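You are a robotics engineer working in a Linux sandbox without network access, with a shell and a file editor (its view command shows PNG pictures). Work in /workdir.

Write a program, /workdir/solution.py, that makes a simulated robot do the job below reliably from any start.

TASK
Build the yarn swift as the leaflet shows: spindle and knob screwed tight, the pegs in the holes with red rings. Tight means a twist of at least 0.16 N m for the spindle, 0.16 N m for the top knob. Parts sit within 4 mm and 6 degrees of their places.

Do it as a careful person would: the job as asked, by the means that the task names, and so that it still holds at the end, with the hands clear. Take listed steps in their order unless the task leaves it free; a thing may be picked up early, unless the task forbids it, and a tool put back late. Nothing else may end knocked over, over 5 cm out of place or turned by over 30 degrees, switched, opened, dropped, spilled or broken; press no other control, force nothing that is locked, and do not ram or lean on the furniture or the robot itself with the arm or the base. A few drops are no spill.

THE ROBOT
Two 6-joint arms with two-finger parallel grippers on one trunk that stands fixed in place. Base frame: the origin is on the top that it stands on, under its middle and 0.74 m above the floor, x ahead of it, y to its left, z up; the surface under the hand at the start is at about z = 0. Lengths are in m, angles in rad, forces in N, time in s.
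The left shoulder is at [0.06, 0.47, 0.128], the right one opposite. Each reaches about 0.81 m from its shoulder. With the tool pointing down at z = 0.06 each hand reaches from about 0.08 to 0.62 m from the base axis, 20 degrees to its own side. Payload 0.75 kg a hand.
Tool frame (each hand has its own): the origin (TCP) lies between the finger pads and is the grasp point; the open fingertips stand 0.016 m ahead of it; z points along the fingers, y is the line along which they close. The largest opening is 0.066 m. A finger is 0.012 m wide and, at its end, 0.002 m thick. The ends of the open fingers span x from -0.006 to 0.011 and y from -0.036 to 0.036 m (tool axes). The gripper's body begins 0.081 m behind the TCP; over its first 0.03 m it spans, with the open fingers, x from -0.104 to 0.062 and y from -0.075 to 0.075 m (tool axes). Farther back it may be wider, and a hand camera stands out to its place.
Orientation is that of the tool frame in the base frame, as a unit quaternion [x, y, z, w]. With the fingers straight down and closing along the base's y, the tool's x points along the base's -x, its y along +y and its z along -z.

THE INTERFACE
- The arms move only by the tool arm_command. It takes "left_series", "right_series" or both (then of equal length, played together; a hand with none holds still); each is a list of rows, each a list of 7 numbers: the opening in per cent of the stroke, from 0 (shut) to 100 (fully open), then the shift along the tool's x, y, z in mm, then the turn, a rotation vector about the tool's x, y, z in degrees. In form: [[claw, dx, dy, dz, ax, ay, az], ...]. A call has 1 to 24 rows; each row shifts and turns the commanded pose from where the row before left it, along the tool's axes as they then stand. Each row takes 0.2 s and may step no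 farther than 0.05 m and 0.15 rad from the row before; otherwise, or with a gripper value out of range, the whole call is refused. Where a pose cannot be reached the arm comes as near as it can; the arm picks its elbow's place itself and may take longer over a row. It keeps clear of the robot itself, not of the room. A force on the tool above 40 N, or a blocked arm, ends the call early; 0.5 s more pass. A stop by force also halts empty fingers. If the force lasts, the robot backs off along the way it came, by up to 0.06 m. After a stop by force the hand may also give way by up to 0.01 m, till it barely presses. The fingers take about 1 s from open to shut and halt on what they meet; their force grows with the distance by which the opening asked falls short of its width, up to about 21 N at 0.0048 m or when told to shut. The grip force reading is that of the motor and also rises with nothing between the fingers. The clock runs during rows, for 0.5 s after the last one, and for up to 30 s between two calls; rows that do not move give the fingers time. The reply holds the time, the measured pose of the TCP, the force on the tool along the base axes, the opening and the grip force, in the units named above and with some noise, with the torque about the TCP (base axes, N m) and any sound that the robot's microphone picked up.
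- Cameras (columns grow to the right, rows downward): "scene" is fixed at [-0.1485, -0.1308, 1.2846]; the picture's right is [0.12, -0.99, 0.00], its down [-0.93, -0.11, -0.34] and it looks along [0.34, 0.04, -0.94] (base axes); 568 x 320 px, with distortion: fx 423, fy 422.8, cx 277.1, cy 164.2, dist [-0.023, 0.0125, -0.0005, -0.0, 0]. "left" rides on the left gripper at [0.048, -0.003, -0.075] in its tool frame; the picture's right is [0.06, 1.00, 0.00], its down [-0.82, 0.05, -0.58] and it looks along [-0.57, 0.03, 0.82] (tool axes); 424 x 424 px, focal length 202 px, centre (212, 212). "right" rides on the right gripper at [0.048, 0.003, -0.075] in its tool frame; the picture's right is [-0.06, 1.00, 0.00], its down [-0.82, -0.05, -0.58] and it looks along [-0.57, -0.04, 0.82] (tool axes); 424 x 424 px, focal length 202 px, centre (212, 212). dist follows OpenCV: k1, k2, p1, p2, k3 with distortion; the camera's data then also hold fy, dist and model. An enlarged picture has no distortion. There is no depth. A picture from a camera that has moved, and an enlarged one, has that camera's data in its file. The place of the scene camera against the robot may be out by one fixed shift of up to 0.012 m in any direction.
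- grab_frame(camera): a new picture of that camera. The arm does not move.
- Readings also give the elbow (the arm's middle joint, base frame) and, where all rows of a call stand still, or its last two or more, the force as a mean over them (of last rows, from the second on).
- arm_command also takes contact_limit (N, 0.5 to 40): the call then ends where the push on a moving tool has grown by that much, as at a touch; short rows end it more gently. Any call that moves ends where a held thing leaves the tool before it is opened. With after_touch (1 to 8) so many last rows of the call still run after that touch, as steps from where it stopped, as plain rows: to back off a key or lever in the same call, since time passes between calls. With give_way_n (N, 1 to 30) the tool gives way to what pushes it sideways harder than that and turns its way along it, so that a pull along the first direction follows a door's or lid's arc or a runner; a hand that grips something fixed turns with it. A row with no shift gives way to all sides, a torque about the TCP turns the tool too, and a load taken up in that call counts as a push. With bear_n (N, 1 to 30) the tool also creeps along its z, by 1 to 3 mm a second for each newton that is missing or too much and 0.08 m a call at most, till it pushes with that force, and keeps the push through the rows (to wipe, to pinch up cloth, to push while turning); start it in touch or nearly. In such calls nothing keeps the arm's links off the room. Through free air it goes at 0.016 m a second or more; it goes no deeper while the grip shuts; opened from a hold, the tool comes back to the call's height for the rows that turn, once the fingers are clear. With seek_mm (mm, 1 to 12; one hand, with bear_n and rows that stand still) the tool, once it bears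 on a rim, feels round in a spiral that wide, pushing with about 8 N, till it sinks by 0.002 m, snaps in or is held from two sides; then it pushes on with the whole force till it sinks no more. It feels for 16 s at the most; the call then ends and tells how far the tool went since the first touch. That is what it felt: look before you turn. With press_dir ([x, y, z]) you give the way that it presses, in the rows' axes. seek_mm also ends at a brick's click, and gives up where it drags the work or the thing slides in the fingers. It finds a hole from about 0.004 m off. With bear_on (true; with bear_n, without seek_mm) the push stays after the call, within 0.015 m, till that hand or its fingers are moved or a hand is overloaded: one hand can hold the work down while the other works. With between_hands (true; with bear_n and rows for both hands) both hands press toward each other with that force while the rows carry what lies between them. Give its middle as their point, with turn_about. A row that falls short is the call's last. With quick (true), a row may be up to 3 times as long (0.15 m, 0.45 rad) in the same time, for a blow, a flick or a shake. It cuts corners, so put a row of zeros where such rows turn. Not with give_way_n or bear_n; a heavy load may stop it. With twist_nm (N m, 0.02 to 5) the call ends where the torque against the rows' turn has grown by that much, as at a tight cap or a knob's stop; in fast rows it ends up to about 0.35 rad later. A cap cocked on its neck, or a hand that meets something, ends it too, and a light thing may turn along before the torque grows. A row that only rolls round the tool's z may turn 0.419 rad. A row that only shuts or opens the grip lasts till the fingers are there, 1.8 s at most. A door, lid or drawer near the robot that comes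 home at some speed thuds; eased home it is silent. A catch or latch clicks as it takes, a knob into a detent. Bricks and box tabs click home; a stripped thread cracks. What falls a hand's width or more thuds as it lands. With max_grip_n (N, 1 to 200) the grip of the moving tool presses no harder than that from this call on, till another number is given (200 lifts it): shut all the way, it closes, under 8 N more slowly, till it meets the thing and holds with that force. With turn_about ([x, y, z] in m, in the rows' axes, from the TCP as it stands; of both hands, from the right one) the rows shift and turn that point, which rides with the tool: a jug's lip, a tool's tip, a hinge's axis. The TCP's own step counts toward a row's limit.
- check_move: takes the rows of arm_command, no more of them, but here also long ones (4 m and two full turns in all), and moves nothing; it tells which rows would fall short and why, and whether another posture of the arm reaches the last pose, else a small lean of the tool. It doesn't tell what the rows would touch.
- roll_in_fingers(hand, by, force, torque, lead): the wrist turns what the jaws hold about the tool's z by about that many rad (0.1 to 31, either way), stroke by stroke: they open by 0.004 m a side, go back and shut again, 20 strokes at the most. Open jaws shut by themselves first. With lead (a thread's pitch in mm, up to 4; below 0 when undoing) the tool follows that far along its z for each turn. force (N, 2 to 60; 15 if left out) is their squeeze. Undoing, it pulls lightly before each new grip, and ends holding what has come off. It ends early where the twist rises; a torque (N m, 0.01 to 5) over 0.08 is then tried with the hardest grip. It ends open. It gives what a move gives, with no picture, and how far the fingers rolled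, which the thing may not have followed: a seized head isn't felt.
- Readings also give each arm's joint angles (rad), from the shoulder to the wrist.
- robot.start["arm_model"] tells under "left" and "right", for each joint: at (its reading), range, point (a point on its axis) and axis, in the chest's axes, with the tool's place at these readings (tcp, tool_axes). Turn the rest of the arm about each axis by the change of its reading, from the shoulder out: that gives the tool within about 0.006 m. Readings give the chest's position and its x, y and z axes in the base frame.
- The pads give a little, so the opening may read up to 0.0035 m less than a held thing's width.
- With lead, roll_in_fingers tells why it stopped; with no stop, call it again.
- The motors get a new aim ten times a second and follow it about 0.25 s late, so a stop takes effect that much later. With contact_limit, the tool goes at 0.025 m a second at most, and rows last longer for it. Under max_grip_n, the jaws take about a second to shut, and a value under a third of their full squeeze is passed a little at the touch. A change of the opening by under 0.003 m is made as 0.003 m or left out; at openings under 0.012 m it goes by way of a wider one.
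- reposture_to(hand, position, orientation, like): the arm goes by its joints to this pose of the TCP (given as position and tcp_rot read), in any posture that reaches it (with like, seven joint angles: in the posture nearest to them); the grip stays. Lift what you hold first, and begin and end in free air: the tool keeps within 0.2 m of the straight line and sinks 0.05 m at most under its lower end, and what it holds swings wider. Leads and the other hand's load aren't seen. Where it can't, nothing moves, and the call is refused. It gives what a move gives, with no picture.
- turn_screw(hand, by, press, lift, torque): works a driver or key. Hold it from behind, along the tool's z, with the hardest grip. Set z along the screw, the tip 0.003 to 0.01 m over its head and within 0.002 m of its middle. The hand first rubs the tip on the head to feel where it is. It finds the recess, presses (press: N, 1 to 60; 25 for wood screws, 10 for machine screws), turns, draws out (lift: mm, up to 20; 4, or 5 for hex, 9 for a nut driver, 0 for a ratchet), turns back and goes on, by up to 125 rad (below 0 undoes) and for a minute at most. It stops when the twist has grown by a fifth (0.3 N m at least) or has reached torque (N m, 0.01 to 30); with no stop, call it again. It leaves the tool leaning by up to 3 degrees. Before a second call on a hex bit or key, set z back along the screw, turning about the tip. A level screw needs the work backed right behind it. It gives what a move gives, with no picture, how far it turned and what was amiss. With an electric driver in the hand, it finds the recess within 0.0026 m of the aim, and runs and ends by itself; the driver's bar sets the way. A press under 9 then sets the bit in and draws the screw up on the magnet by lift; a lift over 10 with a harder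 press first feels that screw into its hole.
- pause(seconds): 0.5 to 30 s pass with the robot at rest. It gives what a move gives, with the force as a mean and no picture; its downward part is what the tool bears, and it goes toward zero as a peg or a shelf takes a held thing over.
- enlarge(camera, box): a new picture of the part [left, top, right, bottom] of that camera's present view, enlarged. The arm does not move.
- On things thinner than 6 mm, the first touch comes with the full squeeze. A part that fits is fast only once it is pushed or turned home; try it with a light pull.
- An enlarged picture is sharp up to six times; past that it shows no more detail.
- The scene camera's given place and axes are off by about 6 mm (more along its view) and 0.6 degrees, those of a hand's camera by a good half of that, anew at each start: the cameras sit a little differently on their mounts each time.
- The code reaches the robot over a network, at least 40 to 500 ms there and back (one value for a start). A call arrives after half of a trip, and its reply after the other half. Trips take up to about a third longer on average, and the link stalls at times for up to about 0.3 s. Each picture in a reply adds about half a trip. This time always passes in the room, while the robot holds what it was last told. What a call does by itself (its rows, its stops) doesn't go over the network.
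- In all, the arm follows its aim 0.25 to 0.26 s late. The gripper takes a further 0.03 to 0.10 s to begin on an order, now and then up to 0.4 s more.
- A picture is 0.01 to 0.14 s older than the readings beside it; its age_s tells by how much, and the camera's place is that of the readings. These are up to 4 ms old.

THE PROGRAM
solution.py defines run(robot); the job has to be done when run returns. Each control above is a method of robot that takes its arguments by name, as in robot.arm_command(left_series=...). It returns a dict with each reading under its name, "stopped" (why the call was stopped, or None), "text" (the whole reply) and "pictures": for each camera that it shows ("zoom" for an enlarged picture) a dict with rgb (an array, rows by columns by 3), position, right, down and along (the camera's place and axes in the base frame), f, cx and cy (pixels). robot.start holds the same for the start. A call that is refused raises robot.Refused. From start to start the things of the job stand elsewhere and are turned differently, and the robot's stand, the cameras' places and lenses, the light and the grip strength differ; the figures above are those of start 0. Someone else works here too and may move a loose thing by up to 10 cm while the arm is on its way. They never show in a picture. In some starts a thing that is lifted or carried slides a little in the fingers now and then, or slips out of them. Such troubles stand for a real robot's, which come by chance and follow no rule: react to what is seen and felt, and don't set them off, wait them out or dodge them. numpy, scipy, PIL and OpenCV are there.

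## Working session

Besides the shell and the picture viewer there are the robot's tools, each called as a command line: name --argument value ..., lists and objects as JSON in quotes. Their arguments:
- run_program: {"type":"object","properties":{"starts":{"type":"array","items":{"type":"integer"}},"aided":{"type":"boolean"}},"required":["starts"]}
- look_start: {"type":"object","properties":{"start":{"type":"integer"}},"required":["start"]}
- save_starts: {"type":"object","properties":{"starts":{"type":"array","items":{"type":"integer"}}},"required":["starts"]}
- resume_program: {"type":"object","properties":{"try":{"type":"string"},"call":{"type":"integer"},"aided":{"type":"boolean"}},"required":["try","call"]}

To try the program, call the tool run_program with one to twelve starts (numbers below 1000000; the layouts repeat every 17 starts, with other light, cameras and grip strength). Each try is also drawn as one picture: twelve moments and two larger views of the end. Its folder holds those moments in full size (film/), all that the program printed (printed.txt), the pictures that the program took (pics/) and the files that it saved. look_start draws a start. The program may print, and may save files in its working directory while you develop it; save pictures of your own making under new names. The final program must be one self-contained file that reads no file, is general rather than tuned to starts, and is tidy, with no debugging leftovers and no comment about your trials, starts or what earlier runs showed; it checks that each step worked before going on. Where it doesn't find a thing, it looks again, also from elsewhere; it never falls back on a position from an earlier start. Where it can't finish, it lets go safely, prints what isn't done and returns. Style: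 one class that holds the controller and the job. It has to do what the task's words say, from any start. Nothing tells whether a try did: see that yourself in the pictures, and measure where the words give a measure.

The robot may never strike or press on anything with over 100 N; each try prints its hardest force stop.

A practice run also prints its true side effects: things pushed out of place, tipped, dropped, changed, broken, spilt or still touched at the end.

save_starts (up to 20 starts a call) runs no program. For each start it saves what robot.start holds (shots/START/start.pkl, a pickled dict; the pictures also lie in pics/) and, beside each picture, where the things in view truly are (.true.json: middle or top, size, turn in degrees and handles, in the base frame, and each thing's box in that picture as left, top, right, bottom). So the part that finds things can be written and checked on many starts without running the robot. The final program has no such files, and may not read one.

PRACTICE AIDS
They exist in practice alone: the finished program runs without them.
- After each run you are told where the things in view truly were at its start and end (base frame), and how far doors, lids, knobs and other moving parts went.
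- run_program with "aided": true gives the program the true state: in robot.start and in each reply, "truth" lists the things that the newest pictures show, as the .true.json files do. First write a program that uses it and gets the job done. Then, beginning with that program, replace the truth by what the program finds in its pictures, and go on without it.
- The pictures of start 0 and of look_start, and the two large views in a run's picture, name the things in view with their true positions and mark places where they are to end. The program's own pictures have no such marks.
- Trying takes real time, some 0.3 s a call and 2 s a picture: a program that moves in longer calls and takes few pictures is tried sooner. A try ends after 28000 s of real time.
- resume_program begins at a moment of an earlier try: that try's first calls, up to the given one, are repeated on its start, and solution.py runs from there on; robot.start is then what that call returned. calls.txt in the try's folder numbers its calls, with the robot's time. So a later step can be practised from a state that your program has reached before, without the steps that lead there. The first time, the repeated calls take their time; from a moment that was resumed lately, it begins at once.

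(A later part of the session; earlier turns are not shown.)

```bash
cd /workdir; cat src/d_*.py
```

```text
# ----------------------------------------------------------------- the job

class Trouble(Exception):
    """A step did not go as planned."""


# Tool poses for the survey: x, y, z in cm; yaw, pitch and roll in degrees.
SURVEY = {
    "right": [(25, -50, 25, -80, -5, 0), (33, -44, 24, -20, -10, 15), (22, -38, 24, 10, 15, 0),
              (22, -22, 24, 0, 10, -20), (36, -22, 22, -35, -10, 10), (38, -19, 19, -70, -35, -20),
              (35, -17, 20, -60, 50, -40), (28, -6, 19, -15, 20, 0), (37, -22, 20, 50, 50, 15),
              (33, -10, 21, 50, -10, -15), (35, -25, 24, 85, -10, 20), (35, -18, 22, 90, -45, 35),
              (39, -4, 25, 180, -50, 10), (27, -18, 24, 165, -5, 0), (34, -44, 25, 150, -15, -10)],
    "left": [(27, 33, 25, 55, -15, 0), (36, 26, 24, 0, -5, -15), (21, 25, 24, -25, 10, 0),
             (21, 10, 22, 0, 10, 20), (36, 13, 22, 20, -10, -10), (37, -6, 19, 60, -30, 30),
             (38, -7, 29, 20, 40, 30), (29, 1, 18, 0, 15, 0), (32, 5, 20, -50, -10, 15),
             (35, 22, 24, -80, 0, -20), (39, 4, 26, -130, 15, -35), (27, 12, 23, -150, -5, 0),
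             (28, 16, 23, -140, -15, -40), (34, 33, 25, -135, -10, 10)],
}
TABLE = np.array([[-0.02, -0.7], [0.7, 0.5]])
SURVEYS_AT_MOST = 6
ATTEMPTS = 8  # at each step
TRAVEL_ROOM = 18 * MM
OPENING = 16 * MM  # how much wider than a part the fingers are opened
# For picks in ever tighter places: that opening, the least room round the hand, and the fingers' leans in degrees.
LEEWAYS = [(OPENING, 3 * MM, (0,)), (9 * MM, 2 * MM, (0,)), (13 * MM, 2 * MM, (-12, 12)), (8 * MM, -MM, (0, -8, 8)),
           (10 * MM, -MM, (-17, 17))]
STANDOFF = 60 * MM  # how far from a part the hand stops for a last look
HOVER = 40 * MM  # and how high over its place
# Where a part is sought in the fingers (mm along the tool's x and z, degrees about its y).
SLIPS = [(0, 0, 0), (3, 0, 0), (-3, 0, 0), (0, 4, 0), (0, -4, 0), (0, 0, 7), (0, 0, -7), (0, 8, 0), (0, 0, 15), (0, 0, -15)]
WIGGLES = [(0.8 * MM, 0), (1.5 * MM, 0), (3 * MM, 4), (4.5 * MM, 4), (6 * MM, 4)]  # radius and petals


def new_thing(name):
    return Record(name=name, shape=SHAPES[name], pose=None, in_tool=None, grip=None, rack=None, place=np.eye(4),
                  tight=False)


class SwiftBuilder:
    """The controller of both arms and the job that they do."""

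    def __init__(self, robot):
        self.robot = robot
        self.state = robot.start
        self.random = np.random.default_rng(0)
        self.offset = {hand: np.zeros(6) for hand in SIDES}  # true joint angles less their readings
        self.sag = {hand: np.zeros(6) for hand in SIDES}  # commands less the readings, friction aside
        self.command = {hand: self.reading(hand) for hand in SIDES}
        self.command_known = dict.fromkeys(SIDES, False)
        self.aim = {hand: self.joints(hand) for hand in SIDES}  # the joint angles last wanted
        self.lead = {hand: np.zeros(6) for hand in SIDES}  # what was added to them against friction
        self.claw = dict.fromkeys(SIDES, 100.0)
        self.told_mount = {hand: invert(self.reading(hand)) @ self.told_camera(robot.start["pictures"][hand])
                           for hand in SIDES}
        self.mount = dict(self.told_mount)
        self.lens = {hand: robot.start["pictures"][hand] for hand in SIDES}
        self.table = dict.fromkeys(SIDES)  # the table's colour in each camera
        self.bare = np.zeros(np.ceil((TABLE[1] - TABLE[0]) / CELL).astype(int))  # how often each spot was seen bare
        self.drags = {hand: [0.08] for hand in SIDES}  # torques read while a screw ran free
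        self.journey = None  # the hand that travelled last, and its goal
        self.mishaps = []  # the journeys that ended in trouble during this step
        self.holes = {}  # the places of the pegs, by arm and end
        self.surveys = 0
        self.finished = False
        self.held = dict.fromkeys(SIDES)
        self.foot = new_thing("foot")
        self.racks = [new_thing("rack") for _ in range(2)]
        self.parts = {name: new_thing(name) for name in ("pale arm", "dark arm", "spindle", "knob", "washer")}
        self.pegs = [new_thing("peg") for _ in range(4)]
        self.things = []  # those whose place is known
        self.swift = []  # those that are built in, in their order
        self.furniture = [block(np.eye(4), (-1, 1), (-1, 1), (0, 0.13)),
                          block(np.eye(4), (0.48, 1), (-1, 1), (0, 0.27))]

    def note(self, *words):
        pass

    # ---- readings

    def reading(self, hand):
        pose = shift(*self.state[f"{hand}_position"])
        pose[:3, :3] = Rotation.from_quat(self.state[f"{hand}_tcp_rot"]).as_matrix()
        return pose

    def joints(self, hand):
        return joints_for(hand, self.reading(hand)) + self.offset[hand]

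    def tool(self, hand):
        return forward(hand, self.joints(hand))

    def gap(self, hand):
        return self.state[f"{hand}_finger_gap"]

    def push(self, hand):
        return self.state[f"{hand}_force"][2]

    def torque(self, hand):
        return self.state[f"{hand}_ft_torque"][2]

    def balls(self, hand):
        return arm_balls(hand, self.joints(hand), self.gap(hand))[0]

    # ---- commands

    def update(self, reply):
        self.state = reply
        for hand, thing in self.held.items():
            if thing and self.gap(hand) < thing.grip.width / 2 - MM:
                self.held[hand] = None
                thing.pose = shift(*carry(thing.pose, thing.shape.middle)[:2], 0) @ turn("z", yaw_of(thing.pose)) \
                    @ RESTS[thing.name][0]
                raise Trouble(f"the {thing.name} slipped out of the {hand} hand")
            if thing:
                thing.pose = self.tool(hand) @ thing.in_tool

    def rows_for(self, hand, poses):
        steps = [step_of(invert(a) @ b) for a, b in zip([self.command[hand], *poses], poses)]
        return [[self.claw[hand], *np.round(np.r_[step[:3] / MM, step[3:] / DEG], 5).tolist()] for step in steps]

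    def play(self, hand, poses, **options):
        """Command the poses in turn. Returns why the arm stopped early, or None."""
        for first in range(0, len(poses), 24):
            batch = poses[first:first + 24]
            self.state = self.robot.arm_command(**{f"{hand}_series": self.rows_for(hand, batch)}, **options)
            stop = self.state["stopped"] or ("out of reach" if "out of reach" in self.state["text"] else None)
            self.command[hand] = batch[-1]
            if stop:
                self.note("stop", hand, stop[:150])
                self.command[hand], self.aim[hand] = self.reading(hand), self.joints(hand)
                self.command_known[hand] = "now the measured one" in stop
                row = re.search(r"row (\d+).*on the row's line", stop)
                if row:
                    end = batch[int(row.group(1)) - 1]
                    along = unit(batch[-1][:3, 3] - batch[max(int(row.group(1)) - 4, 0)][:3, 3])
                    behind = along * (along @ (self.command[hand] - end)[:3, 3])
                    self.command[hand] = shift(*behind) @ end
            self.update(self.state)
            if stop:
                return stop
        return None

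    def commands_for(self, hand, path):
        """Command poses for a path of true joint angles, in steps that a row allows."""
        poses, last = [], joints_for(hand, self.command[hand])
        for q in path:
            q = q - self.offset[hand] + self.sag[hand]
            step = step_of(invert(forward(hand, last)) @ forward(hand, q))
            count = 1 + int(max(np.linalg.norm(step[:3]) / 0.045, np.linalg.norm(step[3:]) / 0.14))
            poses += [forward(hand, between) for between in np.linspace(last, q, count + 1)[1:]]
            last = q
        return poses

    def follow(self, hand, path, **options):
        return self.play(hand, self.commands_for(hand, path), **options)

    def set_gap(self, hand, gap):
        claw = float(np.clip(100 * gap / FULL_GAP, 0, 100))
        if claw != self.claw[hand]:
            self.claw[hand] = claw
            self.play(hand, [self.command[hand]])

    def pin_command(self, hand):
        """After a stop the commanded pose is only roughly known: set it anew, in free air."""
        if not self.command_known[hand]:
            pose = self.command[hand]
            try:
                self.update(self.robot.reposture_to(
                    hand=hand, position=pose[:3, 3].tolist(), like=self.state[f"{hand}_joint angles"],
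                    orientation=Rotation.from_matrix(pose[:3, :3]).as_quat().tolist()))
            except self.robot.Refused:
                return
            self.command_known[hand] = True

    # ---- keeping clear

    def obstacles(self, without=()):
        things = [thing for thing in self.things if not any(thing is other for other in without)]
        return robot_blocks() + self.furniture + [item for thing in things for item in thing.shape.blocks(thing.pose)]

    def room_test(self, hand, gap=None, without=None, floor=0.02):
        """A function that gives the least distance from anything at given joint angles.

        With a gap it is for planning: the hand counts as empty, and the other arm as out of the way."""
        load = self.held[hand] if gap is None else None
        blocks = self.obstacles([load, without]) + [block(np.eye(4), (-1, 1), (-1, 1), (-1, floor))]
        other = self.balls(OTHER[hand]) if gap is None else None

        def room(q):
            balls, tool = arm_balls(hand, q, self.gap(hand) if gap is None else gap)
            least = np.inf
            if load:
                skin = np.c_[carry(tool @ load.in_tool, load.shape.skin), np.zeros(len(load.shape.skin))]
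                least = ball_distance(skin, balls[-9:])
                balls = np.vstack([balls, skin])
            if other is not None:
                least = min(least, ball_distance(balls, other))
            return min(least, (distances(blocks, balls[:, :3]) - balls[:, 3]).min())
        return room

    def within_range(self, hand, pose, spare=0.0):
        """The joint angles for pose, or None where the arm can't take it."""
        q = joints_for(hand, pose)
        low, high = joint_range(hand)
        read = q - self.offset[hand]
        return q if (read > low + spare).all() and (read < high - spare).all() else None

    def route(self, hand, goal, margin):
        """Joint angles to pass through so that the arm and its load keep this far from everything, or None."""
        start, room = self.joints(hand), self.room_test(hand)
        ends = [(q, room(q) - 3 * MM) for q in (start, goal)]
        low, high = joint_range(hand) + self.offset[hand]

        def free(a, b):
            count = 2 + int(np.abs((b - a) * (1, 1, 1, 0.6, 0.6, 0.4)).sum() / 0.04)
            for q in self.random.permutation(np.linspace(a, b, count)):
                if room(q) < min(margin, *(need + 1.5 * margin * np.abs(q - end).max() for end, need in ends)):
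                    return False
            return True

        def shifted(q, way):
            return np.clip(joints_for(hand, shift(*way) @ forward(hand, q)), low, high)

        if free(start, goal):
            return [goal]
        trees = [[[start]], [[goal]]]
        for attempt in range(300):
            near, far = trees[attempt % 2], trees[1 - attempt % 2]
            if attempt < 8:
                q = shifted(near[0][0], 0.04 * (1 + attempt // 2) * UP)
            elif attempt > 40 and attempt % 3 == 0:
                way = self.random.normal(size=3) * (0.06, 0.06, 0.01) if len(near) < 4 else self.random.uniform(0, 0.15) * UP
                q = shifted(near[self.random.integers(len(near))][-1], way)
            else:
                q = shifted(start + self.random.uniform() * (goal - start), self.random.uniform(0, 0.2) * UP)
                q = np.clip(q + self.random.normal(size=6) * (0.2, 0.1, 0.1, 0.2, 0.2, 0.6), low, high)
            nearest = [sorted(tree, key=lambda branch: np.abs(branch[-1] - q).sum())[:3] for tree in (near, far)]
            branch = next((branch + [q] for branch in nearest[0] if free(branch[-1], q)), None)
            if branch:
                near.append(branch)
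                rest = next((rest for rest in nearest[1] if free(rest[-1], q)), None)
                if rest:
                    path = (branch + rest[::-1])[::1 if attempt % 2 == 0 else -1]
                    for index in range(len(path) - 2, 0, -1):
                        if free(path[index - 1], path[index + 1]):
                            del path[index]
                    return path[1:]
        return None

    # ---- moving

    def travel(self, hand, goal):
        """Go to the joint angles goal through free air."""
        if goal is None or self.room_test(hand, floor=0)(goal) < MM:
            raise Trouble(f"the {hand} arm can't get to its goal")
        self.journey = hand, goal
        self.pin_command(hand)
        corners = self.route(hand, goal, TRAVEL_ROOM) or self.route(hand, goal, TRAVEL_ROOM / 3)
        if not corners:
            raise Trouble(f"no free way for the {hand} arm")
        corners, path = [self.joints(hand)] + corners, []
        for a, b in zip(corners, corners[1:]):
            probes = [forward(hand, q) for q in np.linspace(a, b, 9)]
            steps = np.array([step_of(invert(p) @ r) for p, r in zip(probes, probes[1:])])
            rows = 8 * max(np.linalg.norm(steps[:, :3], axis=1).max() / 0.035,
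                           np.linalg.norm(steps[:, 3:], axis=1).max() / 0.135)
            pace = np.r_[0.4, np.ones(int(np.ceil(max(rows - 1.2, 0)))), 0.6, 0.25]
            path += [a + (b - a) * share for share in np.cumsum(pace) / pace.sum()]
        stop = self.follow(hand, path)
        if stop:
            raise Trouble(f"the {hand} arm was stopped on its way: {stop}")
        moved = np.clip((corners[-1] - corners[-2]) / 0.02, -1, 1)
        self.sag[hand] += 0.7 * (goal - self.joints(hand) - FRICTION * moved)
        self.aim[hand], self.lead[hand] = self.joints(hand), FRICTION * moved

    def land(self, hand, pose, point=(0, 0, 0), away=UP, within=1.2 * MM):
        """Come to rest at pose, always from the same side, till the tool's point is within this of its line."""
        room = self.room_test(hand)
        for attempt in range(9):
            wanted = shift(*away * (6 * MM if attempt == 0 and within < MM else 0)) @ pose
            goal = joints_for(hand, wanted)
            back = joints_for(hand, shift(*0.012 * away) @ wanted) - goal
            backs = [np.sign(back + 1e-3 * SIDES[hand]) * np.maximum(np.abs(back), least) * (side, 1, 1, 1, 1, 1)
                     for least in (0.032, 0.02) for side in (1, -1)]
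            back = max(backs, key=lambda back: min(room(goal + back), 4 * MM))
            self.aim[hand], self.lead[hand] = goal, -FRICTION * np.sign(back)
            path = [goal + self.lead[hand] + back * share for share in (1, 1, 0.7, 0.45, 0.25, 0.1, 0, 0)]
            stop = self.follow(hand, path)
            if stop:
                raise Trouble(f"the {hand} arm was stopped near its goal: {stop}")
            miss = carry(self.tool(hand), point) - carry(pose, point)
            self.note("  land", miss / MM)
            if max(np.linalg.norm(np.cross(miss, away)), 0.4 * abs(miss @ away)) < within * (1 + 0.1 * attempt):
                return
            if self.push(hand) > 10 and miss[2] > 1.5 * MM:
                raise Trouble(f"the {hand} hand met something near its goal")
            self.sag[hand] += max(0.9 / (1 + attempt), 0.3) * (goal - self.joints(hand))

    def trace(self, hand, poses, **options):
        """Pass through the tool poses, leading each joint against its friction."""
        path = []
        for pose in poses:
            q = joints_for(hand, pose)
            self.lead[hand] = np.clip(15 * (q - self.aim[hand]), -FRICTION, FRICTION)
            self.aim[hand] = q
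            path.append(q + self.lead[hand])
        return self.follow(hand, path, **options)

    def slide(self, hand, way, step=6 * MM, **options):
        """Shift the tool along a straight line, by this much in each row."""
        start, count = forward(hand, self.aim[hand]), int(np.ceil(np.linalg.norm(way) / step))
        return self.trace(hand, [shift(*way * (index + 1) / count) @ start for index in range(count)], **options)

    def relax(self, hand):
        """Stop pressing: command the place where the tool is."""
        self.aim[hand], self.lead[hand] = self.joints(hand), np.zeros(6)
        self.follow(hand, [self.aim[hand]])

    def park(self, hand):
        room = self.room_test(hand)
        goals = [joints_for(hand, pointing([x, 0.54 * SIDES[hand], 0.28], yaw * DEG)) for x in (0.27, 0.35) for yaw in (0, 90, -90)]
        if all(np.abs(goal - self.joints(hand)).max() > 0.1 for goal in goals):
            self.travel(hand, max(goals, key=lambda goal: min(room(goal), TRAVEL_ROOM)))

    # ---- looking

    @staticmethod
    def told_camera(shot):
        pose = shift(*shot["position"])
        pose[:3, :3] = Rotation.from_matrix(np.transpose([shot["right"], shot["down"], shot["along"]])).as_matrix()
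        return pose

    def place_camera(self, picture):
        """Give the picture its true camera pose and that of the tool."""
        read = joints_for(picture.hand, picture.told @ invert(self.told_mount[picture.hand]))
        picture.tool = forward(picture.hand, read + self.offset[picture.hand])
        picture.camera = picture.tool @ self.mount[picture.hand]

    def photograph(self, hand, point=None, radius=0.0):
        """A picture by this hand's camera, enlarged to the ball of radius round point if that is given."""
        whole = self.lens[hand]
        if point is None:
            shot = self.robot.grab_frame(camera=hand)["pictures"][hand]
        else:
            view = Record(camera=self.tool(hand) @ self.mount[hand], f=whole["f"], centre=(whole["cx"], whole["cy"]))
            place, depth = project(view, point)
            side = whole["rgb"].shape[0]
            half = int(np.clip(1.15 * whole["f"] * radius / max(depth, 0.02), side / 12 + 1, side / 2))
            left, top = np.clip(place - half, 0, side - 2 * half).astype(int).tolist()
            shot = self.robot.enlarge(camera=hand, box=[left, top, left + 2 * half, top + 2 * half])["pictures"]["zoom"]
        picture = Record(hand=hand, rgb=np.asarray(shot["rgb"]), f=shot["f"], told=self.told_camera(shot),
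                         centre=np.array([shot["cx"], shot["cy"]]) - 0.5,
                         robot=np.vstack([self.balls(side) for side in SIDES]), table=self.table[hand])
        picture.tone = np.log(cv2.GaussianBlur(picture.rgb.astype(np.float32), (0, 0), 0.7) + 25)
        self.place_camera(picture)
        return picture

    def survey(self):
        """Pictures of the whole table by the hands that are empty."""
        pictures = []
        self.surveys += 1
        for hand in SIDES:
            if self.held[hand]:
                continue
            self.park(OTHER[hand])
            self.set_gap(hand, FULL_GAP)
            for x, y, z, yaw, pitch, roll in SURVEY[hand]:
                pose = pointing(np.array([x, y, z]) / 100, yaw * DEG, pitch * DEG) @ turn("x", roll * DEG)
                q = self.within_range(hand, pose)
                if q is not None and self.room_test(hand)(q) > TRAVEL_ROOM:
                    self.travel(hand, q)
                    pictures.append(self.photograph(hand))
                    pictures[-1].mount = invert(self.reading(hand)) @ pictures[-1].told
        return pictures

    def calibrate(self, pictures):
        """Fit the joints' offsets and the cameras' mounts so that the pictures agree. Returns the points seen."""
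        for hand in SIDES:
            steps = [step_of(invert(self.told_mount[hand]) @ item.mount) for item in pictures if item.hand == hand]
            self.told_mount[hand] = self.told_mount[hand] @ nudge(np.mean(steps, 0))
        matches = match_pictures(pictures)
        spread = np.repeat([0.04, 0.004, 0.006], [6, 3, 3])

        def misses(values):
            for hand, own in zip(SIDES, values.reshape(2, -1) * spread):
                self.offset[hand], self.mount[hand] = own[:6], self.told_mount[hand] @ nudge(own[6:])
            for picture in pictures:
                self.place_camera(picture)
            return meet(np.array([picture.camera for picture in pictures]), matches)

        values = np.zeros(24)
        for scale in (50e-3, 25e-3, 12e-3, 6e-3, 3e-3, 2e-3, 2e-3, 2e-3):
            miss = misses(values)[3]
            slopes = np.array([(misses(values + 1e-4 * axis)[3] - miss) / 1e-4 for axis in np.eye(24)])
            weights = min(1, 300 / max(len(miss), 1)) / (scale**2 + miss**2)
            values -= np.linalg.solve(slopes * weights @ slopes.T + np.eye(24), slopes @ (weights * miss) + values)
        points, _, sine, miss = misses(values)
        good = np.abs(miss) < 3e-3
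        self.note("calibration", len(pictures), len(miss), good.sum(), (values.reshape(2, -1) * spread / MM).round(1))
        if good.sum() < 100:
            raise Trouble("the pictures show too little to calibrate the arms")
        return points[good & (sine > 0.25)]

    def go_to_view(self, hand, point, distance, without=(), unlike=(), slant=30 * DEG):
        """Bring the camera to where it sees point, from a direction unlike the given ones. Returns that direction."""
        now, room, options = self.joints(hand), self.room_test(hand), []
        aim = np.array([-np.sin(10 * DEG), 0, np.cos(10 * DEG)])
        for away, yaw, pitch in itertools.product((1, 0.8, 1.35, 1.8), range(0, 360, 15), (-45, -30, -10, 10, 25, 40, 55)):
            pose = pointing(point, yaw * DEG, pitch * DEG) @ shift(*-(self.mount[hand][:3, 3] + away * distance * aim))
            q = self.within_range(hand, pose, 0.03)
            sight = pose[:3, :3] @ aim
            if q is not None and all(sight @ other < np.cos(38 * DEG) for other in unlike):
                cost = 0.5 * np.abs(q - now).max() + 3 * abs(away - 1) + 3 * abs(np.arccos(-sight[2]) - slant)
                options.append((cost, q, sight, away * distance))
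        blocks, other = self.obstacles([*without, self.held[hand]]), self.balls(OTHER[hand])
        for _, q, sight, length in sorted(options, key=lambda option: option[0]):
            line = np.c_[point - np.outer(np.linspace(0.015, length, 30), sight), np.zeros(30)]
            if min(distances(blocks, line[:, :3]).min(), ball_distance(line, other)) > 4 * MM \
                    and room(q) > TRAVEL_ROOM + 5 * MM:
                self.travel(hand, q)
                return sight
        return None
```

```bash
cd /workdir; cat src/e_*.py src/f_*.py
```

```text
    # ---- finding things

    def blocks_of(self, without):
        return [item for thing in self.things if not any(thing is other for other in without)
                for item in thing.shape.blocks(thing.pose)]

    def count_votes(self, pictures, centre=None, radius=0.0):
        """The colour votes for the whole table or round centre; notes where the table is bare."""
        first, last = np.zeros(2, int), np.array(self.bare.shape)
        if centre is not None:
            first, last = (np.clip((centre[:2] + side * radius - TABLE[0]) / CELL, 0, last).astype(int) for side in (-1, 1))
        grid = vote(pictures, TABLE[0] + first * CELL, last - first)
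        self.bare[first[0]:last[0], first[1]:last[1]] += grid.votes[:, :, 0, COLOURS.index("table")]
        return grid

    def is_bare(self, points):
        cells = np.clip(np.rint((points[..., :2] - TABLE[0]) / CELL).astype(int), 0, np.array(self.bare.shape) - 1)
        return self.bare[cells[..., 0], cells[..., 1]] > 0.8

    def odd_places(self, thing, grid):
        """Where a thing that has fallen might lie: on the swift, or on or against something else."""
        seat, others = SEATS[thing.name], self.blocks_of([thing]) + robot_blocks() + self.furniture
        places = [shift(0, 0, high) @ self.foot.pose @ seat.place for high in (0, seat.depth) if thing.name != "peg"]
        return places + [pose for pose in candidates(grid, thing.name, others, ODD_RESTS[thing.name])
                         if distances(others, carry(pose, thing.shape.skin)).min() < 8 * MM][:20]

    def detect(self, thing, pictures, grid=None, guesses=(), least=FAIR):
        """Look for the thing at the guessed poses or where the votes suggest it. Sets its pose if it is there."""
        hiding = self.blocks_of([thing]) + robot_blocks()
        if grid:
            guesses = candidates(grid, thing.name, hiding + self.furniture, RESTS[thing.name])[:16]
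        pose, score = find(pictures, thing.name, guesses, hiding)
        if grid and self.swift and thing.name in ODD_RESTS and score < CLEAR:
            odd = find(pictures, thing.name, self.odd_places(thing, grid), hiding)
            pose, score = odd if odd[1] > score + 0.04 else (pose, score)
        self.note("detect", thing.name, round(score, 2), pose is not None and describe(thing.shape, pose))
        if score < least:
            return False
        thing.pose = upright_spin(thing.shape, pose)
        if not self.known(thing):
            self.things.append(thing)
        return True

    def forget(self, thing):
        self.things = [other for other in self.things if other is not thing]

    def stock(self, rack, pictures):
        """Note the pegs that stand in the rack."""
        for peg in self.pegs:
            if peg.rack is rack:
                self.forget(peg)
                peg.rack = None
        for side in (-1, 1):
            peg = next((peg for peg in self.pegs if not self.known(peg)), None)
            if peg and self.detect(peg, pictures, guesses=[rack.pose @ shift(side * 50 * MM, 0, 8 * MM)], least=0.25):
                peg.rack = rack

    def known(self, thing):
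        return any(thing is other for other in self.things)

    def take_stock(self, pictures):
        """Find in pictures of the whole table whatever is not known yet."""
        grid = self.count_votes(pictures)
        for thing in [self.foot, *self.racks, *self.parts.values(), *self.pegs]:
            if not self.known(thing) and self.detect(thing, pictures, grid) and thing.name == "rack":
                self.stock(thing, pictures)

    def lookers(self, point):
        """The hands in the order in which they should look at point: empty ones first, then the nearer one."""
        return sorted(SIDES, key=lambda hand: (bool(self.held[hand]), np.linalg.norm(shoulder(hand) - point)))

    def views_of(self, point, distance, radii, count, without=()):
        """Pictures from several directions, enlarged to each of the radii (None: whole) round point."""
        sights, pictures = [], []
        for hand in self.lookers(point):
            if not sights:
                self.park(OTHER[hand])
                self.set_gap(hand, 0 if self.held[hand] else FULL_GAP)
                while len(sights) < count and (sight := self.go_to_view(hand, point, distance, without, sights)) is not None:
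                    sights.append(sight)
                    pictures += [self.photograph(hand, point if radius else None, radius) for radius in radii]
        return pictures

    def close_ups(self, thing):
        point, size = carry(thing.pose, thing.shape.middle), thing.shape.size
        if thing is self.foot:
            point, size = point + 0.035 * UP, max(0.09, *(other.shape.size for other in self.swift))
        radii = [size + 0.015] + [0.05] * int(size > 0.1)
        return self.views_of(point, 0.16 + 0.3 * size, radii, 2, [thing, *self.swift])

    def look_round(self, thing, points):
        """Look for the thing round the points."""
        pictures = [picture for point in points
                    for picture in self.views_of(point * (1, 1, 0) + 0.02 * UP, 0.24, [None], 4 // len(points), self.things)]
        return self.detect(thing, pictures, self.count_votes(pictures, np.mean(points, 0), 0.2 + thing.shape.size))

    def search(self, thing):
        """Find a thing that isn't where it was: round that place, all over the table, then under the loose arms."""
        self.note("search", thing.name)
        self.forget(thing)
        if thing.rack:
            rack, thing.rack = thing.rack, None
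            self.measure(rack)
            raise Trouble("a peg is not where it was in its rack")
        if thing.pose is not None and self.look_round(thing, [carry(thing.pose, thing.shape.middle)]):
            return
        if self.surveys < SURVEYS_AT_MOST:
            self.take_stock(self.survey())
        for arm in (self.parts["dark arm"], self.parts["pale arm"]):
            if not self.known(thing) and thing.name == "washer" and self.known(arm):
                place = arm.pose
                self.set_aside(arm, [block(place, (-0.23, 0.23), (-0.04, 0.04), (-0.03, 0.03))])
                self.look_round(thing, carry(place, [[-0.11, 0, 0], [0.11, 0, 0]]))
        if not self.known(thing):
            raise Trouble(f"the {thing.name} is nowhere to be seen")

    def measure(self, thing):
        """Measure from close by how the thing lies, searching for it if it has gone."""
        missed = []
        for _ in range(4):
            if not self.known(thing):
                self.search(thing)
            pictures, blocks = self.close_ups(thing), self.blocks_of([thing])
            guesses = other_rests(thing) + [fit(pictures, thing.shape, thing.pose, (0.02, 0.02, MM, 0.001, 0.001, 0.1), 12 * MM)[0]]
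            if thing.name in ARMS:
                guesses = [how_arm_lies(pictures, thing.shape, guesses, blocks)]
            if self.detect(thing, pictures, guesses=guesses, least=CLOSE_UP_GRADES.get(thing.name, 0.45)):
                if thing.name == "washer":  # both faces are alike
                    thing.pose = min(thing.pose, rolled(thing, np.pi), key=lambda pose: min(
                        [grasp.cost for grasp in self.grasps(thing, pose)] + [99 - pose[2, 2]]))
                elif thing.name == "rack":
                    self.stock(thing, self.views_of(thing.pose[:3, 3] + 0.06 * UP, 0.22, [0.1], 2, [thing, *self.pegs]))
                elif thing.shape.round and not thing.rack:
                    thing.pose = upright_spin(thing.shape, right_way_up(pictures, thing, blocks))
                return
            middle = carry(thing.pose, thing.shape.middle)
            if thing.shape.size < 0.06 and any(np.linalg.norm(middle - other) < 0.012 for other in missed):
                self.furniture += thing.shape.blocks(thing.pose)  # something else that only looks like it
            missed.append(middle)
            self.forget(thing)
        raise Trouble(f"the {thing.name} could not be measured")

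    # ---- planning

    def posture_cost(self, hand, tool):
        """How awkward the tool pose is for the arm; infinite out of its range."""
        q = self.within_range(hand, tool, 0.01)
        if q is None:
            return np.inf
        low, high = joint_range(hand) + self.offset[hand]
        cramped = 0.4 * np.exp(-np.minimum(q - low, high - q) / 0.08).sum() + np.exp((low[2] - q[2]) / 0.15)
        shunned = sum(np.exp(-((q - goal)**2).sum() / 0.2) for side, goal in self.mishaps if side == hand)
        return cramped + shunned + 0.1 * abs(q[3]) + 0.03 * abs(q[5])

    def best_grasp(self, hand, thing, pose, grip, rise, screwing=False, leeway=LEEWAYS[0]):
        """The best way for this hand to have this grip on the thing at pose and to lift it by rise, or None."""
        opening, margin, leans = leeway
        pads, gap, options = grip.tool @ shift(0, 0, 8 * MM), grip.width + opening, []
        hold = invert(thing.in_tool) if self.held[hand] is thing and grip is thing.grip and not screwing else grip.tool
        for angle, lean in itertools.product(range(0, 360, 15 if thing.shape.round else 180), leans):
            spin = turn("z", angle * DEG) @ pads @ turn("x", lean * DEG) @ invert(pads)
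            tool = pose @ spin @ hold
            cost = grip.cost + 0.5 * (1 + tool[2, 2]) + max(self.posture_cost(hand, shift(*up * UP) @ tool) for up in (0, rise))
            if screwing and cost < np.inf:
                cost += abs(joints_for(hand, tool)[5] + STROKE / 2)
            options.append((cost, spin, tool))
        floor = min(carry(pose, thing.shape.skin)[:, 2].min(), 5 * MM) - 6 * MM
        best, room = None, None
        for cost, spin, tool in sorted(options, key=lambda option: option[0]):
            if cost >= (best.cost if best else np.inf):
                break
            room = room or self.room_test(hand, gap, thing, floor)
            stations = [tool, shift(0, 0, rise) @ tool, tool @ shift(0, 0, -STANDOFF), tool @ shift(0, 0, -STANDOFF / 2)]
            if screwing:
                stations += [tool @ turn("z", roll - joints_for(hand, tool)[5]) for roll in np.linspace(-1, 1, 7) * STROKE / 2]
            least = np.inf
            for station in stations:
                q = self.within_range(hand, station, 0.01) if least >= margin else None
                least = -1 if q is None else min(least, room(q))
            if least >= margin:
                tips = tool_balls(tool, gap)[:, :3]
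                cost += 4 * MM / max(least, MM + least / 2) + 0.3 * (~self.is_bare(tips[tips[:, 2] < 13 * MM])).sum()
                if not best or cost < best.cost:
                    best = Record(cost=cost, hand=hand, grip=grip, spin=spin, gap=gap)
        return best

    def headroom(self, thing):
        """How far, up to 0.1 m, the thing can be lifted straight up."""
        skin, blocks = carry(thing.pose, thing.shape.skin), self.obstacles([thing])
        least = min(distances(blocks, skin).min() - 2 * MM, 10 * MM)
        return next((rise for rise in np.arange(10, 100, 5) * MM if distances(blocks, skin + (rise + 5 * MM) * UP).min() < least), 0.1)

    def grasps(self, thing, pose, leeway=LEEWAYS[0]):
        found = [self.best_grasp(hand, thing, pose, grip, 35 * MM, False, leeway) for hand in SIDES for grip in GRIPS[thing.name]]
        return sorted(filter(None, found), key=lambda grasp: grasp.cost)

    def picks(self, thing):
        """The grasps that the thing can be taken with, or the one that it is held with."""
        if self.holder(thing):
            return [Record(cost=0.0, hand=self.holder(thing), grip=thing.grip)]
        return next(filter(None, (self.grasps(thing, thing.pose, leeway) for leeway in LEEWAYS)), [])

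    def puts(self, thing, pose):
        """The grasps with which the thing can be built in at pose."""
        found = [self.best_grasp(hand, thing, pose, grip, SEATS[thing.name].depth + HOVER, thing.name in SCREWS)
                 for hand in SIDES for grip in GRIPS[thing.name] if grip.final]
        return sorted(filter(None, found), key=lambda grasp: grasp.cost)

    def meeting(self, thing, pick, put):
        """Where one hand can pass the thing to the other: the giver's joint angles and the taker's spin, or None."""
        def sweep(tool, width):
            return np.vstack([tool_balls(tool, width)] + [tool_balls(tool @ shift(0, 0, -back), width + OPENING)
                                                          for back in (0, 0.015, 0.03, 0.05)])

        giving = sweep(pick.grip.tool, pick.grip.width)
        spins = [turn("z", spin * DEG) for spin in range(0, 360, 45 if thing.shape.round else 180)]
        spins = [(spin, ball_distance(giving, sweep(spin @ put.grip.tool, put.grip.width))) for spin in spins]
        spins = [(spin, room) for spin, room in spins if room > 2 * MM]
        random, options = np.random.default_rng(0), []
        for _ in range(1500 if spins else 0):
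            *point, yaw, pitch, roll = random.uniform((0.22, -0.15, 0.17, -np.pi, 0, -np.pi), (0.4, 0.15, 0.27, np.pi, 1.6, np.pi))
            giver = pointing(point, yaw, pitch) @ turn("z", roll)
            cost = self.posture_cost(pick.hand, giver) + self.posture_cost(pick.hand, giver @ shift(0, 0, -STANDOFF))
            for spin, room in spins if cost < np.inf else ():
                taker = giver @ invert(pick.grip.tool) @ spin @ put.grip.tool
                more = self.posture_cost(put.hand, taker) + self.posture_cost(put.hand, taker @ shift(0, 0, -STANDOFF))
                options.append((cost + more + 4 * MM / room + giver[2, 2] + taker[2, 2] + 3 * point[2], giver, taker, spin))
        blocks = self.obstacles([thing])
        for cost, giver, taker, spin in sorted(options, key=lambda option: option[0])[:40]:
            arms = [(hand, joints_for(hand, tool @ shift(0, 0, -back)))
                    for hand, tool in ((pick.hand, giver), (put.hand, taker)) for back in (0, STANDOFF)]
            first, second = (arm_balls(*arms[index], FULL_GAP)[0][-14:] for index in (0, 2))
            skin = carry(giver @ invert(pick.grip.tool), thing.shape.skin)
            if cost < np.inf and min(self.room_test(hand, FULL_GAP, thing)(q) for hand, q in arms) > 0.025 \
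                    and min(ball_distance(first, second), distances(blocks, skin).min(), skin[:, 2].min() - 0.03) > 0.025:
                return Record(q=arms[0][1], spin=spin)
        return None

    def best_way(self, thing, picks, puts):
        """The best pair of a pick and a put, by one hand or with a handover, or None."""
        pairs = [(pick.cost + put.cost + 1.5 * (pick.hand != put.hand), pick, put) for pick in picks for put in puts
                 if pick.hand != put.hand and thing.name != "washer" or pick.hand == put.hand and pick.grip is put.grip]
        for index, (cost, pick, put) in enumerate(sorted(pairs, key=lambda pair: pair[0])):
            meeting = self.meeting(thing, pick, put) if pick.hand != put.hand and index < 30 else None
            if meeting or pick.hand == put.hand:
                return Record(cost=cost, pick=pick, put=put, meeting=meeting)
        return None

    def free_spots(self, thing, keep_off):
        """Poses in which the thing could lie on the bare table, the nearest first."""
        shape = thing.shape
        rest = resting(thing.name, *{"spindle": (14.5, 90), "peg": (9, 88)}.get(thing.name, (shape.middle[2] / MM,)))
        skin = carry(rest, shape.skin)
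        round_it = np.vstack([skin + [x, y, 0] for x in (-0.02, 0, 0.02) for y in (-0.02, 0, 0.02)])
        blocks, spots = self.obstacles([thing]) + list(keep_off), []
        yaws = range(0, 1 if thing.name in ("washer", "knob") else 180, 15)
        for x, y, yaw in itertools.product(np.arange(0.14, 0.5, 0.02), np.arange(-0.56, 0.44, 0.02), yaws):
            place = shift(x, y, 0) @ turn("z", yaw * DEG)
            if self.is_bare(place[:3, 3]) and self.is_bare(carry(place, round_it)).all():
                room = distances(blocks, carry(place, skin)).min()
                if room > 0.025:
                    far = np.linalg.norm(place[:2, 3] - thing.pose[:2, 3]) + np.linalg.norm(place[:2, 3] - self.foot.pose[:2, 3])
                    spots.append((far + 0.008 / room, place @ rest))
        spots = sorted(spots, key=lambda spot: spot[0])
        while spots:
            yield spots[0][1]
            spots = [spot for spot in spots if np.linalg.norm(spot[1][:2] - spots[0][1][:2]) > 0.05]

    def cross_yaw(self):
        """The way to lay the pale arm so that both arms lie clear and every part can be brought to its place."""
        arms = [self.parts["pale arm"], self.parts["dark arm"]]
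        blocks, options = self.obstacles([self.foot, *self.parts.values()]), []
        for yaw in np.arange(0, 180, 4) * DEG:
            seats = [shift(*self.foot.pose[:3, 3]) @ turn("z", yaw) @ SEATS[arm.name].place for arm in arms]
            skin = np.vstack([carry(seat, arms[0].shape.skin) for seat in seats])
            room = min(distances(blocks, skin + height * UP).min() for height in (0, 0.03, 0.06))
            if room > 6 * MM:
                options.append((0.03 / min(room, 0.06), yaw, seats))
        best = (np.inf, None)
        for cost, yaw, seats in sorted(options, key=lambda option: option[0])[:30]:
            with self.supposing(arms):
                for thing, seat in zip(arms, seats):
                    if cost < best[0]:
                        cost += self.effort(thing, seat)
                        thing.pose = seat
                if cost < best[0] and self.known(self.parts["knob"]):
                    cost += 0.5 * min([pick.cost for pick in self.picks(self.parts["knob"])] + [40])
                for seat, side in itertools.product(seats, (-1, 1)):
                    hole = seat @ shift(side * 0.15, 0, 0) @ SEATS["peg"].place
                    if cost < best[0]:
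                        cost += 0.5 * min([put.cost for put in self.puts(self.pegs[0], hole)] + [40])
            best = min(best, (cost, yaw), key=lambda item: item[0])
        self.note("cross", best)
        if best[1] is None:
            raise Trouble("the arms have no room on the foot")
        return best[1]

    @contextlib.contextmanager
    def supposing(self, things, way=(0, 0, 0)):
        """Within this, the things are shifted by way and their poses may be changed on trial."""
        poses = [thing.pose for thing in things]
        for thing in things:
            thing.pose = shift(*way) @ thing.pose
        try:
            yield
        finally:
            for thing, pose in zip(things, poses):
                thing.pose = pose

    def effort(self, thing, pose):
        """Roughly how hard it is to bring the thing to pose."""
        picks, puts = self.picks(thing) if self.known(thing) else [], self.puts(thing, pose)
        costs = [pick.cost + put.cost + 2.5 * (pick.hand != put.hand or pick.grip is not put.grip)
                 for pick in picks for put in puts]
        return min(costs + [put.cost + 20 for put in puts] + [100]) + 4 * (bool(picks) and self.headroom(thing) < 0.1)

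    def can_screw(self, margin):
        """Whether the screws can be turned with the foot where it is, and anywhere within margin of that."""
        places = [shift(x, y, 0) @ self.foot.pose for x, y in margin * np.array([(-1, 0), (1, 0), (0, -1), (0, 1)])]
        return all(any(all(self.best_grasp(hand, self.parts[name], foot @ SEATS[name].place, GRIPS[name][0], 10 * MM + HOVER, True)
                           for foot in places) for hand in SIDES) for name in SCREWS if not self.parts[name].tight)

    def best_press(self, group, way):
        """The best hand, and its pose with the shut fingertips on the first thing of the group, to drag that by way."""
        thing, ahead, options = group[0], unit(way), []
        for offset in PRESS_SPOTS.get(thing.name, np.zeros((1, 3))) @ thing.pose[:3, :3].T:
            line = carry(thing.pose, thing.shape.middle) + offset + np.outer(np.arange(60, -20, -1) * MM, UP)
            spot = line[(distances(thing.shape.blocks(thing.pose), line) < 0).argmax()]
            astray = np.linalg.norm(offset[:2] - ahead[:2] * max(offset @ ahead, 0))
            for hand, yaw, pitch in itertools.product(SIDES, range(0, 360, 30), (0, 20, 35, 50)):
                if astray < 0.02 + 0.04 * thing.shape.round:
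                    tool = pointing(spot, yaw * DEG, pitch * DEG) @ shift(*-FINGERTIP)
                    cost = self.posture_cost(hand, tool) + self.posture_cost(hand, shift(*way) @ tool)
                    options.append((cost + 30 * astray + 0.02 * pitch, hand, tool))

        def clear(hand, tool, share):
            with self.supposing(group, share * way):
                qs = [self.within_range(hand, shift(*share * way + high * UP) @ tool) for high in (0, STANDOFF)]
                return all(q is not None and self.room_test(hand, 0, thing, -0.01)(q) > 4 * MM for q in qs)

        return next(((hand, tool) for cost, hand, tool in sorted(options, key=lambda option: option[0])
                     if cost < np.inf and all(clear(hand, tool, share) for share in (0, 1, 0.5))), None)

    def best_drag(self, group, suits):
        """How to drag the group of things to the nearest place that suits: the hand, its pose and the way, or None."""
        blocks, own = self.obstacles(group), group[0].shape.blocks(group[0].pose)
        skin = np.vstack([carry(thing.pose, thing.shape.skin) for thing in group])
        least = min(distances(blocks, skin).min() - 3 * MM, 3 * MM)
        for length, angle in itertools.product((0.025, 0.04, 0.06, 0.09, 0.13, 0.2, 0.3), np.arange(0, 360, 15) * DEG):
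            way = length * np.array([np.cos(angle + yaw_of(group[0].pose)), np.sin(angle + yaw_of(group[0].pose)), 0])
            swept = np.vstack([skin + share * way for share in np.linspace(0.2, 1, 5)])
            unseen = ~self.is_bare(swept) & (swept[:, 2] < 0.02) & (distances(own, swept) > 0.015)
            if distances(blocks, swept).min() > least and unseen.mean() < 0.03:
                with self.supposing(group, way):
                    suited = suits()
                press = suited and self.best_press(group, way)
                if press:
                    return *press, way
        return None
```

```bash
cd /workdir; cat src/g_*.py src/i_*.py; cat dev/harness.py
```

```text
    # ---- handling

    def last_look(self, hand, thing):
        """The thing's pose as this hand's camera sees it now."""
        picture = self.photograph(hand, carry(thing.pose, thing.shape.middle), min(thing.shape.size, 0.06) + 0.012)
        pose, score = grade([picture], thing.shape, thing.pose, self.blocks_of([thing]), 3)
        self.note("last look", thing.name, round(score, 2), step_of(invert(thing.pose) @ pose) / ([MM] * 3 + [DEG] * 3))
        if score < DIM:
            raise Trouble(f"the {thing.name} is no longer where it was")
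        return pose

    def reach_in(self, hand, tool):
        """Bring the open fingers to the pose tool, along its z axis."""
        self.land(hand, tool @ shift(0, 0, -34 * MM), FINGERTIP, -tool[:3, 2])
        self.advance(hand, tool)

    def advance(self, hand, tool):
        ahead = tool[:3, 2]
        for _ in range(3):
            short = (tool - self.tool(hand))[:3, 3] @ ahead
            if abs(short) < 1.3 * MM or self.slide(hand, short * ahead, contact_limit=12):
                break
            if self.push(hand) > 9:
                self.relax(hand)
                break
        self.note("reached", (invert(tool) @ self.tool(hand))[:3, 3] / MM)
        if (tool - self.tool(hand))[:3, 3] @ ahead > 4 * MM:
            raise Trouble(f"the {hand} fingers met something")

    def close_on(self, hand, thing, pose, grip):
        """Shut the fingers on the thing at pose and check that they have it."""
        gap = self.gap(hand)
        self.set_gap(hand, 0)
        self.note("gap", thing.name, self.gap(hand) / MM)
        if not -4 * MM < self.gap(hand) - grip.width < 2.5 * MM:
            self.set_gap(hand, gap)
            raise Trouble(f"the {hand} fingers missed the {thing.name}")
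        miss = (invert(self.tool(hand)) @ pose @ grip.tool)[:3, 3]
        self.held = {side: None if other is thing else other for side, other in self.held.items()}
        self.held[hand] = thing
        thing.grip, thing.in_tool, thing.rack = grip, shift(miss[0], 0, miss[2]) @ invert(grip.tool), None
        self.update(self.state)

    def grasp(self, thing, plan, spin):
        hand, grip = plan.hand, plan.grip
        self.set_gap(hand, plan.gap)
        self.travel(hand, joints_for(hand, thing.pose @ spin @ grip.tool @ shift(0, 0, -STANDOFF)))
        pose = self.last_look(hand, thing) @ spin
        self.reach_in(hand, pose @ grip.tool)
        self.close_on(hand, thing, pose, grip)

    def back_off(self, hand, gap):
        """Open the fingers and draw them back."""
        self.relax(hand)
        self.held[hand] = None
        self.set_gap(hand, gap)
        self.slide(hand, -STANDOFF * self.tool(hand)[:3, 2], 10 * MM)

    def inspect(self, hand):
        """Measure how the thing lies in the fingers."""
        thing = self.held[hand]
        picture = self.photograph(hand, carry(thing.pose, thing.shape.middle), min(thing.shape.size, 0.05) + 0.01)
        frame = picture.tool @ shift(0, 0, 8 * MM)
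        spread = (4 * MM, MM, 4 * MM, 0.06 if thing.name == "peg" else 0.01, 0.08, 0.01)
        best, quality = None, 0.0
        for x, z, pitch in SLIPS:
            guess = frame @ shift(x * MM, 0, z * MM) @ turn("y", pitch * DEG) @ invert(frame) @ picture.tool @ thing.in_tool
            pose, score = fit([picture], thing.shape, guess, spread, frame=frame)
            if score > quality + 0.03:
                best, quality = pose, score
            if quality > PLAIN:
                break
        if quality < DIM:
            raise Trouble(f"the {thing.name} can't be made out in the fingers")
        self.note("in hand", thing.name, round(quality, 2),
                  step_of(invert(picture.tool) @ best @ thing.grip.tool) / ([MM] * 3 + [DEG] * 3))
        thing.in_tool = invert(picture.tool) @ best
        self.update(self.state)

    def pick_up(self, thing, pick):
        self.park(OTHER[pick.hand])
        rise = min(self.headroom(thing), 35 * MM)
        self.grasp(thing, pick, pick.spin)
        self.slide(pick.hand, rise * UP)
        self.inspect(pick.hand)

    def hand_over(self, thing, way):
        giver, taker = way.pick.hand, way.put.hand
        self.travel(giver, way.meeting.q)
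        self.grasp(thing, way.put, way.meeting.spin)
        self.back_off(giver, way.pick.grip.width + OPENING)
        self.park(giver)
        self.inspect(taker)

    def carry_along(self, thing, way):
        """Get the thing into the hand that is to put it down."""
        if not self.holder(thing):
            self.pick_up(thing, way.pick)
        if way.meeting:
            self.hand_over(thing, way)

    def holder(self, thing):
        return next((hand for hand in SIDES if self.held[hand] is thing), None)

    def lower(self, hand, level, press=4 * MM):
        """Lower the held thing till it bears on something. Returns how far its origin then is above level."""
        while True:
            high = self.held[hand].pose[2, 3] - level
            lag = (self.tool(hand) - forward(hand, self.aim[hand]))[2, 3]
            bears = lag > press and self.push(hand) > 4 or lag > 0 and self.push(hand) > 14 or lag > 16 * MM
            if bears or high < -8 * MM or self.slide(hand, -max(press + 2 * MM - lag, 2.9 * MM) * UP, 3 * MM):
                return high

    def put_down(self, hand, pose):
        thing = self.held[hand]
        tool = pose @ invert(thing.in_tool)
        self.travel(hand, joints_for(hand, shift(0, 0, 30 * MM) @ tool))
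        self.trace(hand, [shift(0, 0, height * MM) @ tool for height in (24, 18, 12, 8)])
        self.lower(hand, pose[2, 3], 2.5 * MM)
        self.back_off(hand, thing.grip.width + OPENING)

    def recover(self):
        """Bring both hands into free air after a step that went wrong."""
        for hand in sorted(SIDES, key=lambda hand: bool(self.held[hand])):
            thing, room = self.held[hand], self.room_test(hand)
            if thing and not self.built(thing):
                for _ in range(4):
                    now, above = (room(joints_for(hand, shift(*up * UP) @ self.tool(hand))) for up in (0, 20 * MM))
                    if now < 14 * MM and above > now - 3 * MM:
                        self.relax(hand)
                        self.slide(hand, 20 * MM * UP)
            elif room(self.joints(hand)) < 12 * MM:
                self.back_off(hand, max(self.gap(hand) + OPENING * bool(thing), self.claw[hand] / 100 * FULL_GAP))

    def build(self):
        """Take the steps in turn, each again if it goes wrong. Returns those that are not done."""
        failures = []
        while steps := self.steps_left():
            words, method, arguments = steps[0]
            if failures.count(words) >= ATTEMPTS:
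                break
            try:
                if self.swift:
                    self.locate_swift()
                method(*arguments)
                self.mishaps = []
            except Exception as trouble:
                print(f"While {words}: {trouble}")
                self.note("TROUBLE", trouble)
                failures.append(words)
                self.mishaps += [self.journey] if self.journey else []
                with contextlib.suppress(Trouble, self.robot.Refused):
                    self.recover()
        return [words for words, _, _ in steps]

    def let_go(self):
        """Put down what the hands still hold and take them away."""
        for hand in SIDES:
            with contextlib.suppress(Trouble, self.robot.Refused):
                if self.held[hand] and not self.built(self.held[hand]):
                    self.relay(self.held[hand], self.picks(self.held[hand]))
        for hand in SIDES:
            with contextlib.suppress(Trouble, self.robot.Refused):
                if self.held[hand]:
                    self.lower(hand, 0.0)
                    self.back_off(hand, FULL_GAP)
                self.park(hand)


def run(robot):
    builder = SwiftBuilder(robot)
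    left = builder.build()
    if left:
        builder.let_go()
    print("Not done: " + "; ".join(left) if left else "The swift is built.")
from truth import *
import pickle,time,traceback,shutil,json
class Wrap:
    """counts calls, logs the replies without pictures"""
    def __init__(s,robot,start,n): s.r=robot; s.start=start; s.Refused=robot.Refused; s.n=n; s.f=open('replies.txt','w',1)
    def __getattr__(s,name):
        def f(**k):
            r=getattr(s.r,name)(**k); s.n+=1
            x=[l for l in r['text'].split('\n') if not l.startswith(('left_','right_','chest','t:')) and 'allow' not in l]
            h=[q for q in SIDES if q+'_series' in k]
            print(s.n,name,r.get('t'),*[(q,r[q+'_position'],r[q+'_force'],r[q+'_ft_torque'],r[q+'_finger_gap']) for q in h],x,file=s.f)
            if 'truth' in r and r['pictures']: s.truth=r['truth']
            return r
        return f
def run(robot):
    cfg=json.load(open('/workdir/dev/cfg.json')); cfg.update(cfg.get(str(start_no()),{})); shutil.copy('/workdir/dev/swift.py','swift_used.py')
    out=open('out.txt','w',1); np.set_printoptions(precision=2,suppress=True,linewidth=200)
    if robot.start['t']>0:
        cks=[pickle.load(open(f,'rb')) for f in sorted(glob.glob(f'/workdir/runs/*_start{start_no()}/ck*.pkl'))]
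        ck=min(cks[::-1],key=lambda c:abs(c['t']-robot.start['t']))
        w=Wrap(robot,pickle.load(open('/workdir/shots/0/start.pkl','rb')),ck['n']); b=SwiftBuilder(w); restore(b,ck['s']); b.bare=np.pad(b.bare,((0,180-len(b.bare)),(0,0))); b.state=robot.start
        print('resumed',ck['n'],ck['t'],robot.start['t'],file=out)
    else: w=Wrap(robot,robot.start,0); b=SwiftBuilder(w)
    troubles=[0]
    def note(*x):
        print('%d %.0f'%(w.n,b.state['t']),*x,file=out); troubles[0]+=x[0]=='TROUBLE'
        if x[0]=='TROUBLE' and not isinstance(x[1],Trouble): print('%d EXC'%w.n,''.join(traceback.format_exception(x[1]))[-900:].replace('\n','\n%d '%w.n),file=out)
    b.note=note
    os.makedirs('p',exist_ok=True); photo=b.photograph
    def photograph(*a,**k):
        p=photo(*a,**k)
        if b.swift:
            d={k:v for k,v in vars(p).items() if k!='tone'}; d['rgb']=cv2.imencode('.png',p.rgb,[cv2.IMWRITE_PNG_COMPRESSION,1])[1]
            d['things']=[(t.name,t.pose) for t in b.things]; pickle.dump(d,open(f'p/{w.n}.pkl','wb'))
        return p
    b.photograph=photograph
    regrip=b.regrip
    def regrip2(hand,grip):
        t=b.held[hand]; p=b.photograph(hand,carry(t.pose,t.shape.middle),0.04); T=p.tool@t.in_tool
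        q,s=max((fit([p],t.shape,T,(5*MM,1*MM,3*MM,.05,.05,1e-4),r,frame=p.tool) for r in (3*MM,7*MM)),key=lambda x:x[1])
        b.note('   end',round(s,2),carry(invert(p.tool)@T,t.shape.middle)/MM,carry(invert(p.tool)@q,t.shape.middle)/MM,round(tilt_of(q)/DEG,1))
        regrip(hand,grip)
    if cfg.get('ends'): b.regrip=regrip2
    if cfg.get('drop'):
        rng=np.random.default_rng(start_no()+cfg.get('seed',0)); dropped=[]; play=b.play; travel=b.travel; armed=[0]
        def travel2(hand,goal):
            t=b.held[hand]; armed[0]=t and t.name in cfg['drop'] and not any(t is u for u in dropped) and sum(u.name=='peg' for u in dropped)<2 and rng.uniform()<0.7
            try: travel(hand,goal)
            finally: armed[0]=0
        def play2(hand,poses,**o):
            if not armed[0] or len(poses)<3: return play(hand,poses,**o)
            armed[0]=0; t=b.held[hand]; dropped.append(t); play(hand,poses[:rng.integers(1,len(poses)+1)])
            b.note('DROP',t.name,describe(t.shape,t.pose)); troubles[0]-=1; b.set_gap(hand,t.grip.width+0.012); b.set_gap(hand,0)
        b.travel=travel2; b.play=play2
    steps=b.steps_left; count=[0]; t0=time.time(); c0=time.process_time()
    def steps_left():
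        s=steps(); pickle.dump(dict(n=w.n,t=b.state['t'],s=snapshot(b),state={k:v for k,v in b.state.items() if k!='pictures'}),open(f'ck{w.n}.pkl','wb'))
        b.note('=====',s[0][0] if s else 'done','real %.0f cpu %.0f'%(time.time()-t0,time.process_time()-c0)); count[0]+=1
        if count[0]>cfg.get('steps',99) or troubles[0]>cfg.get('troubles',99) or time.time()-t0>cfg.get('real',1e9) or s and cfg.get('until') and cfg['until'] in s[0][0]: raise KeyboardInterrupt
        return s
    b.steps_left=steps_left
    try:
        if cfg.get('script'): exec(open(cfg['script']).read(),{**globals(),'b':b,'w':w,'robot':robot})
        elif cfg.get('recover'):
            if b.build(): b.let_go()
        else:
            while (s:=b.steps_left()): s[0][1](*s[0][2])
    except KeyboardInterrupt: pass
    except Exception as e:
        b.note('EXC',traceback.format_exc()[-900:]); print(w.n,repr(e))
```

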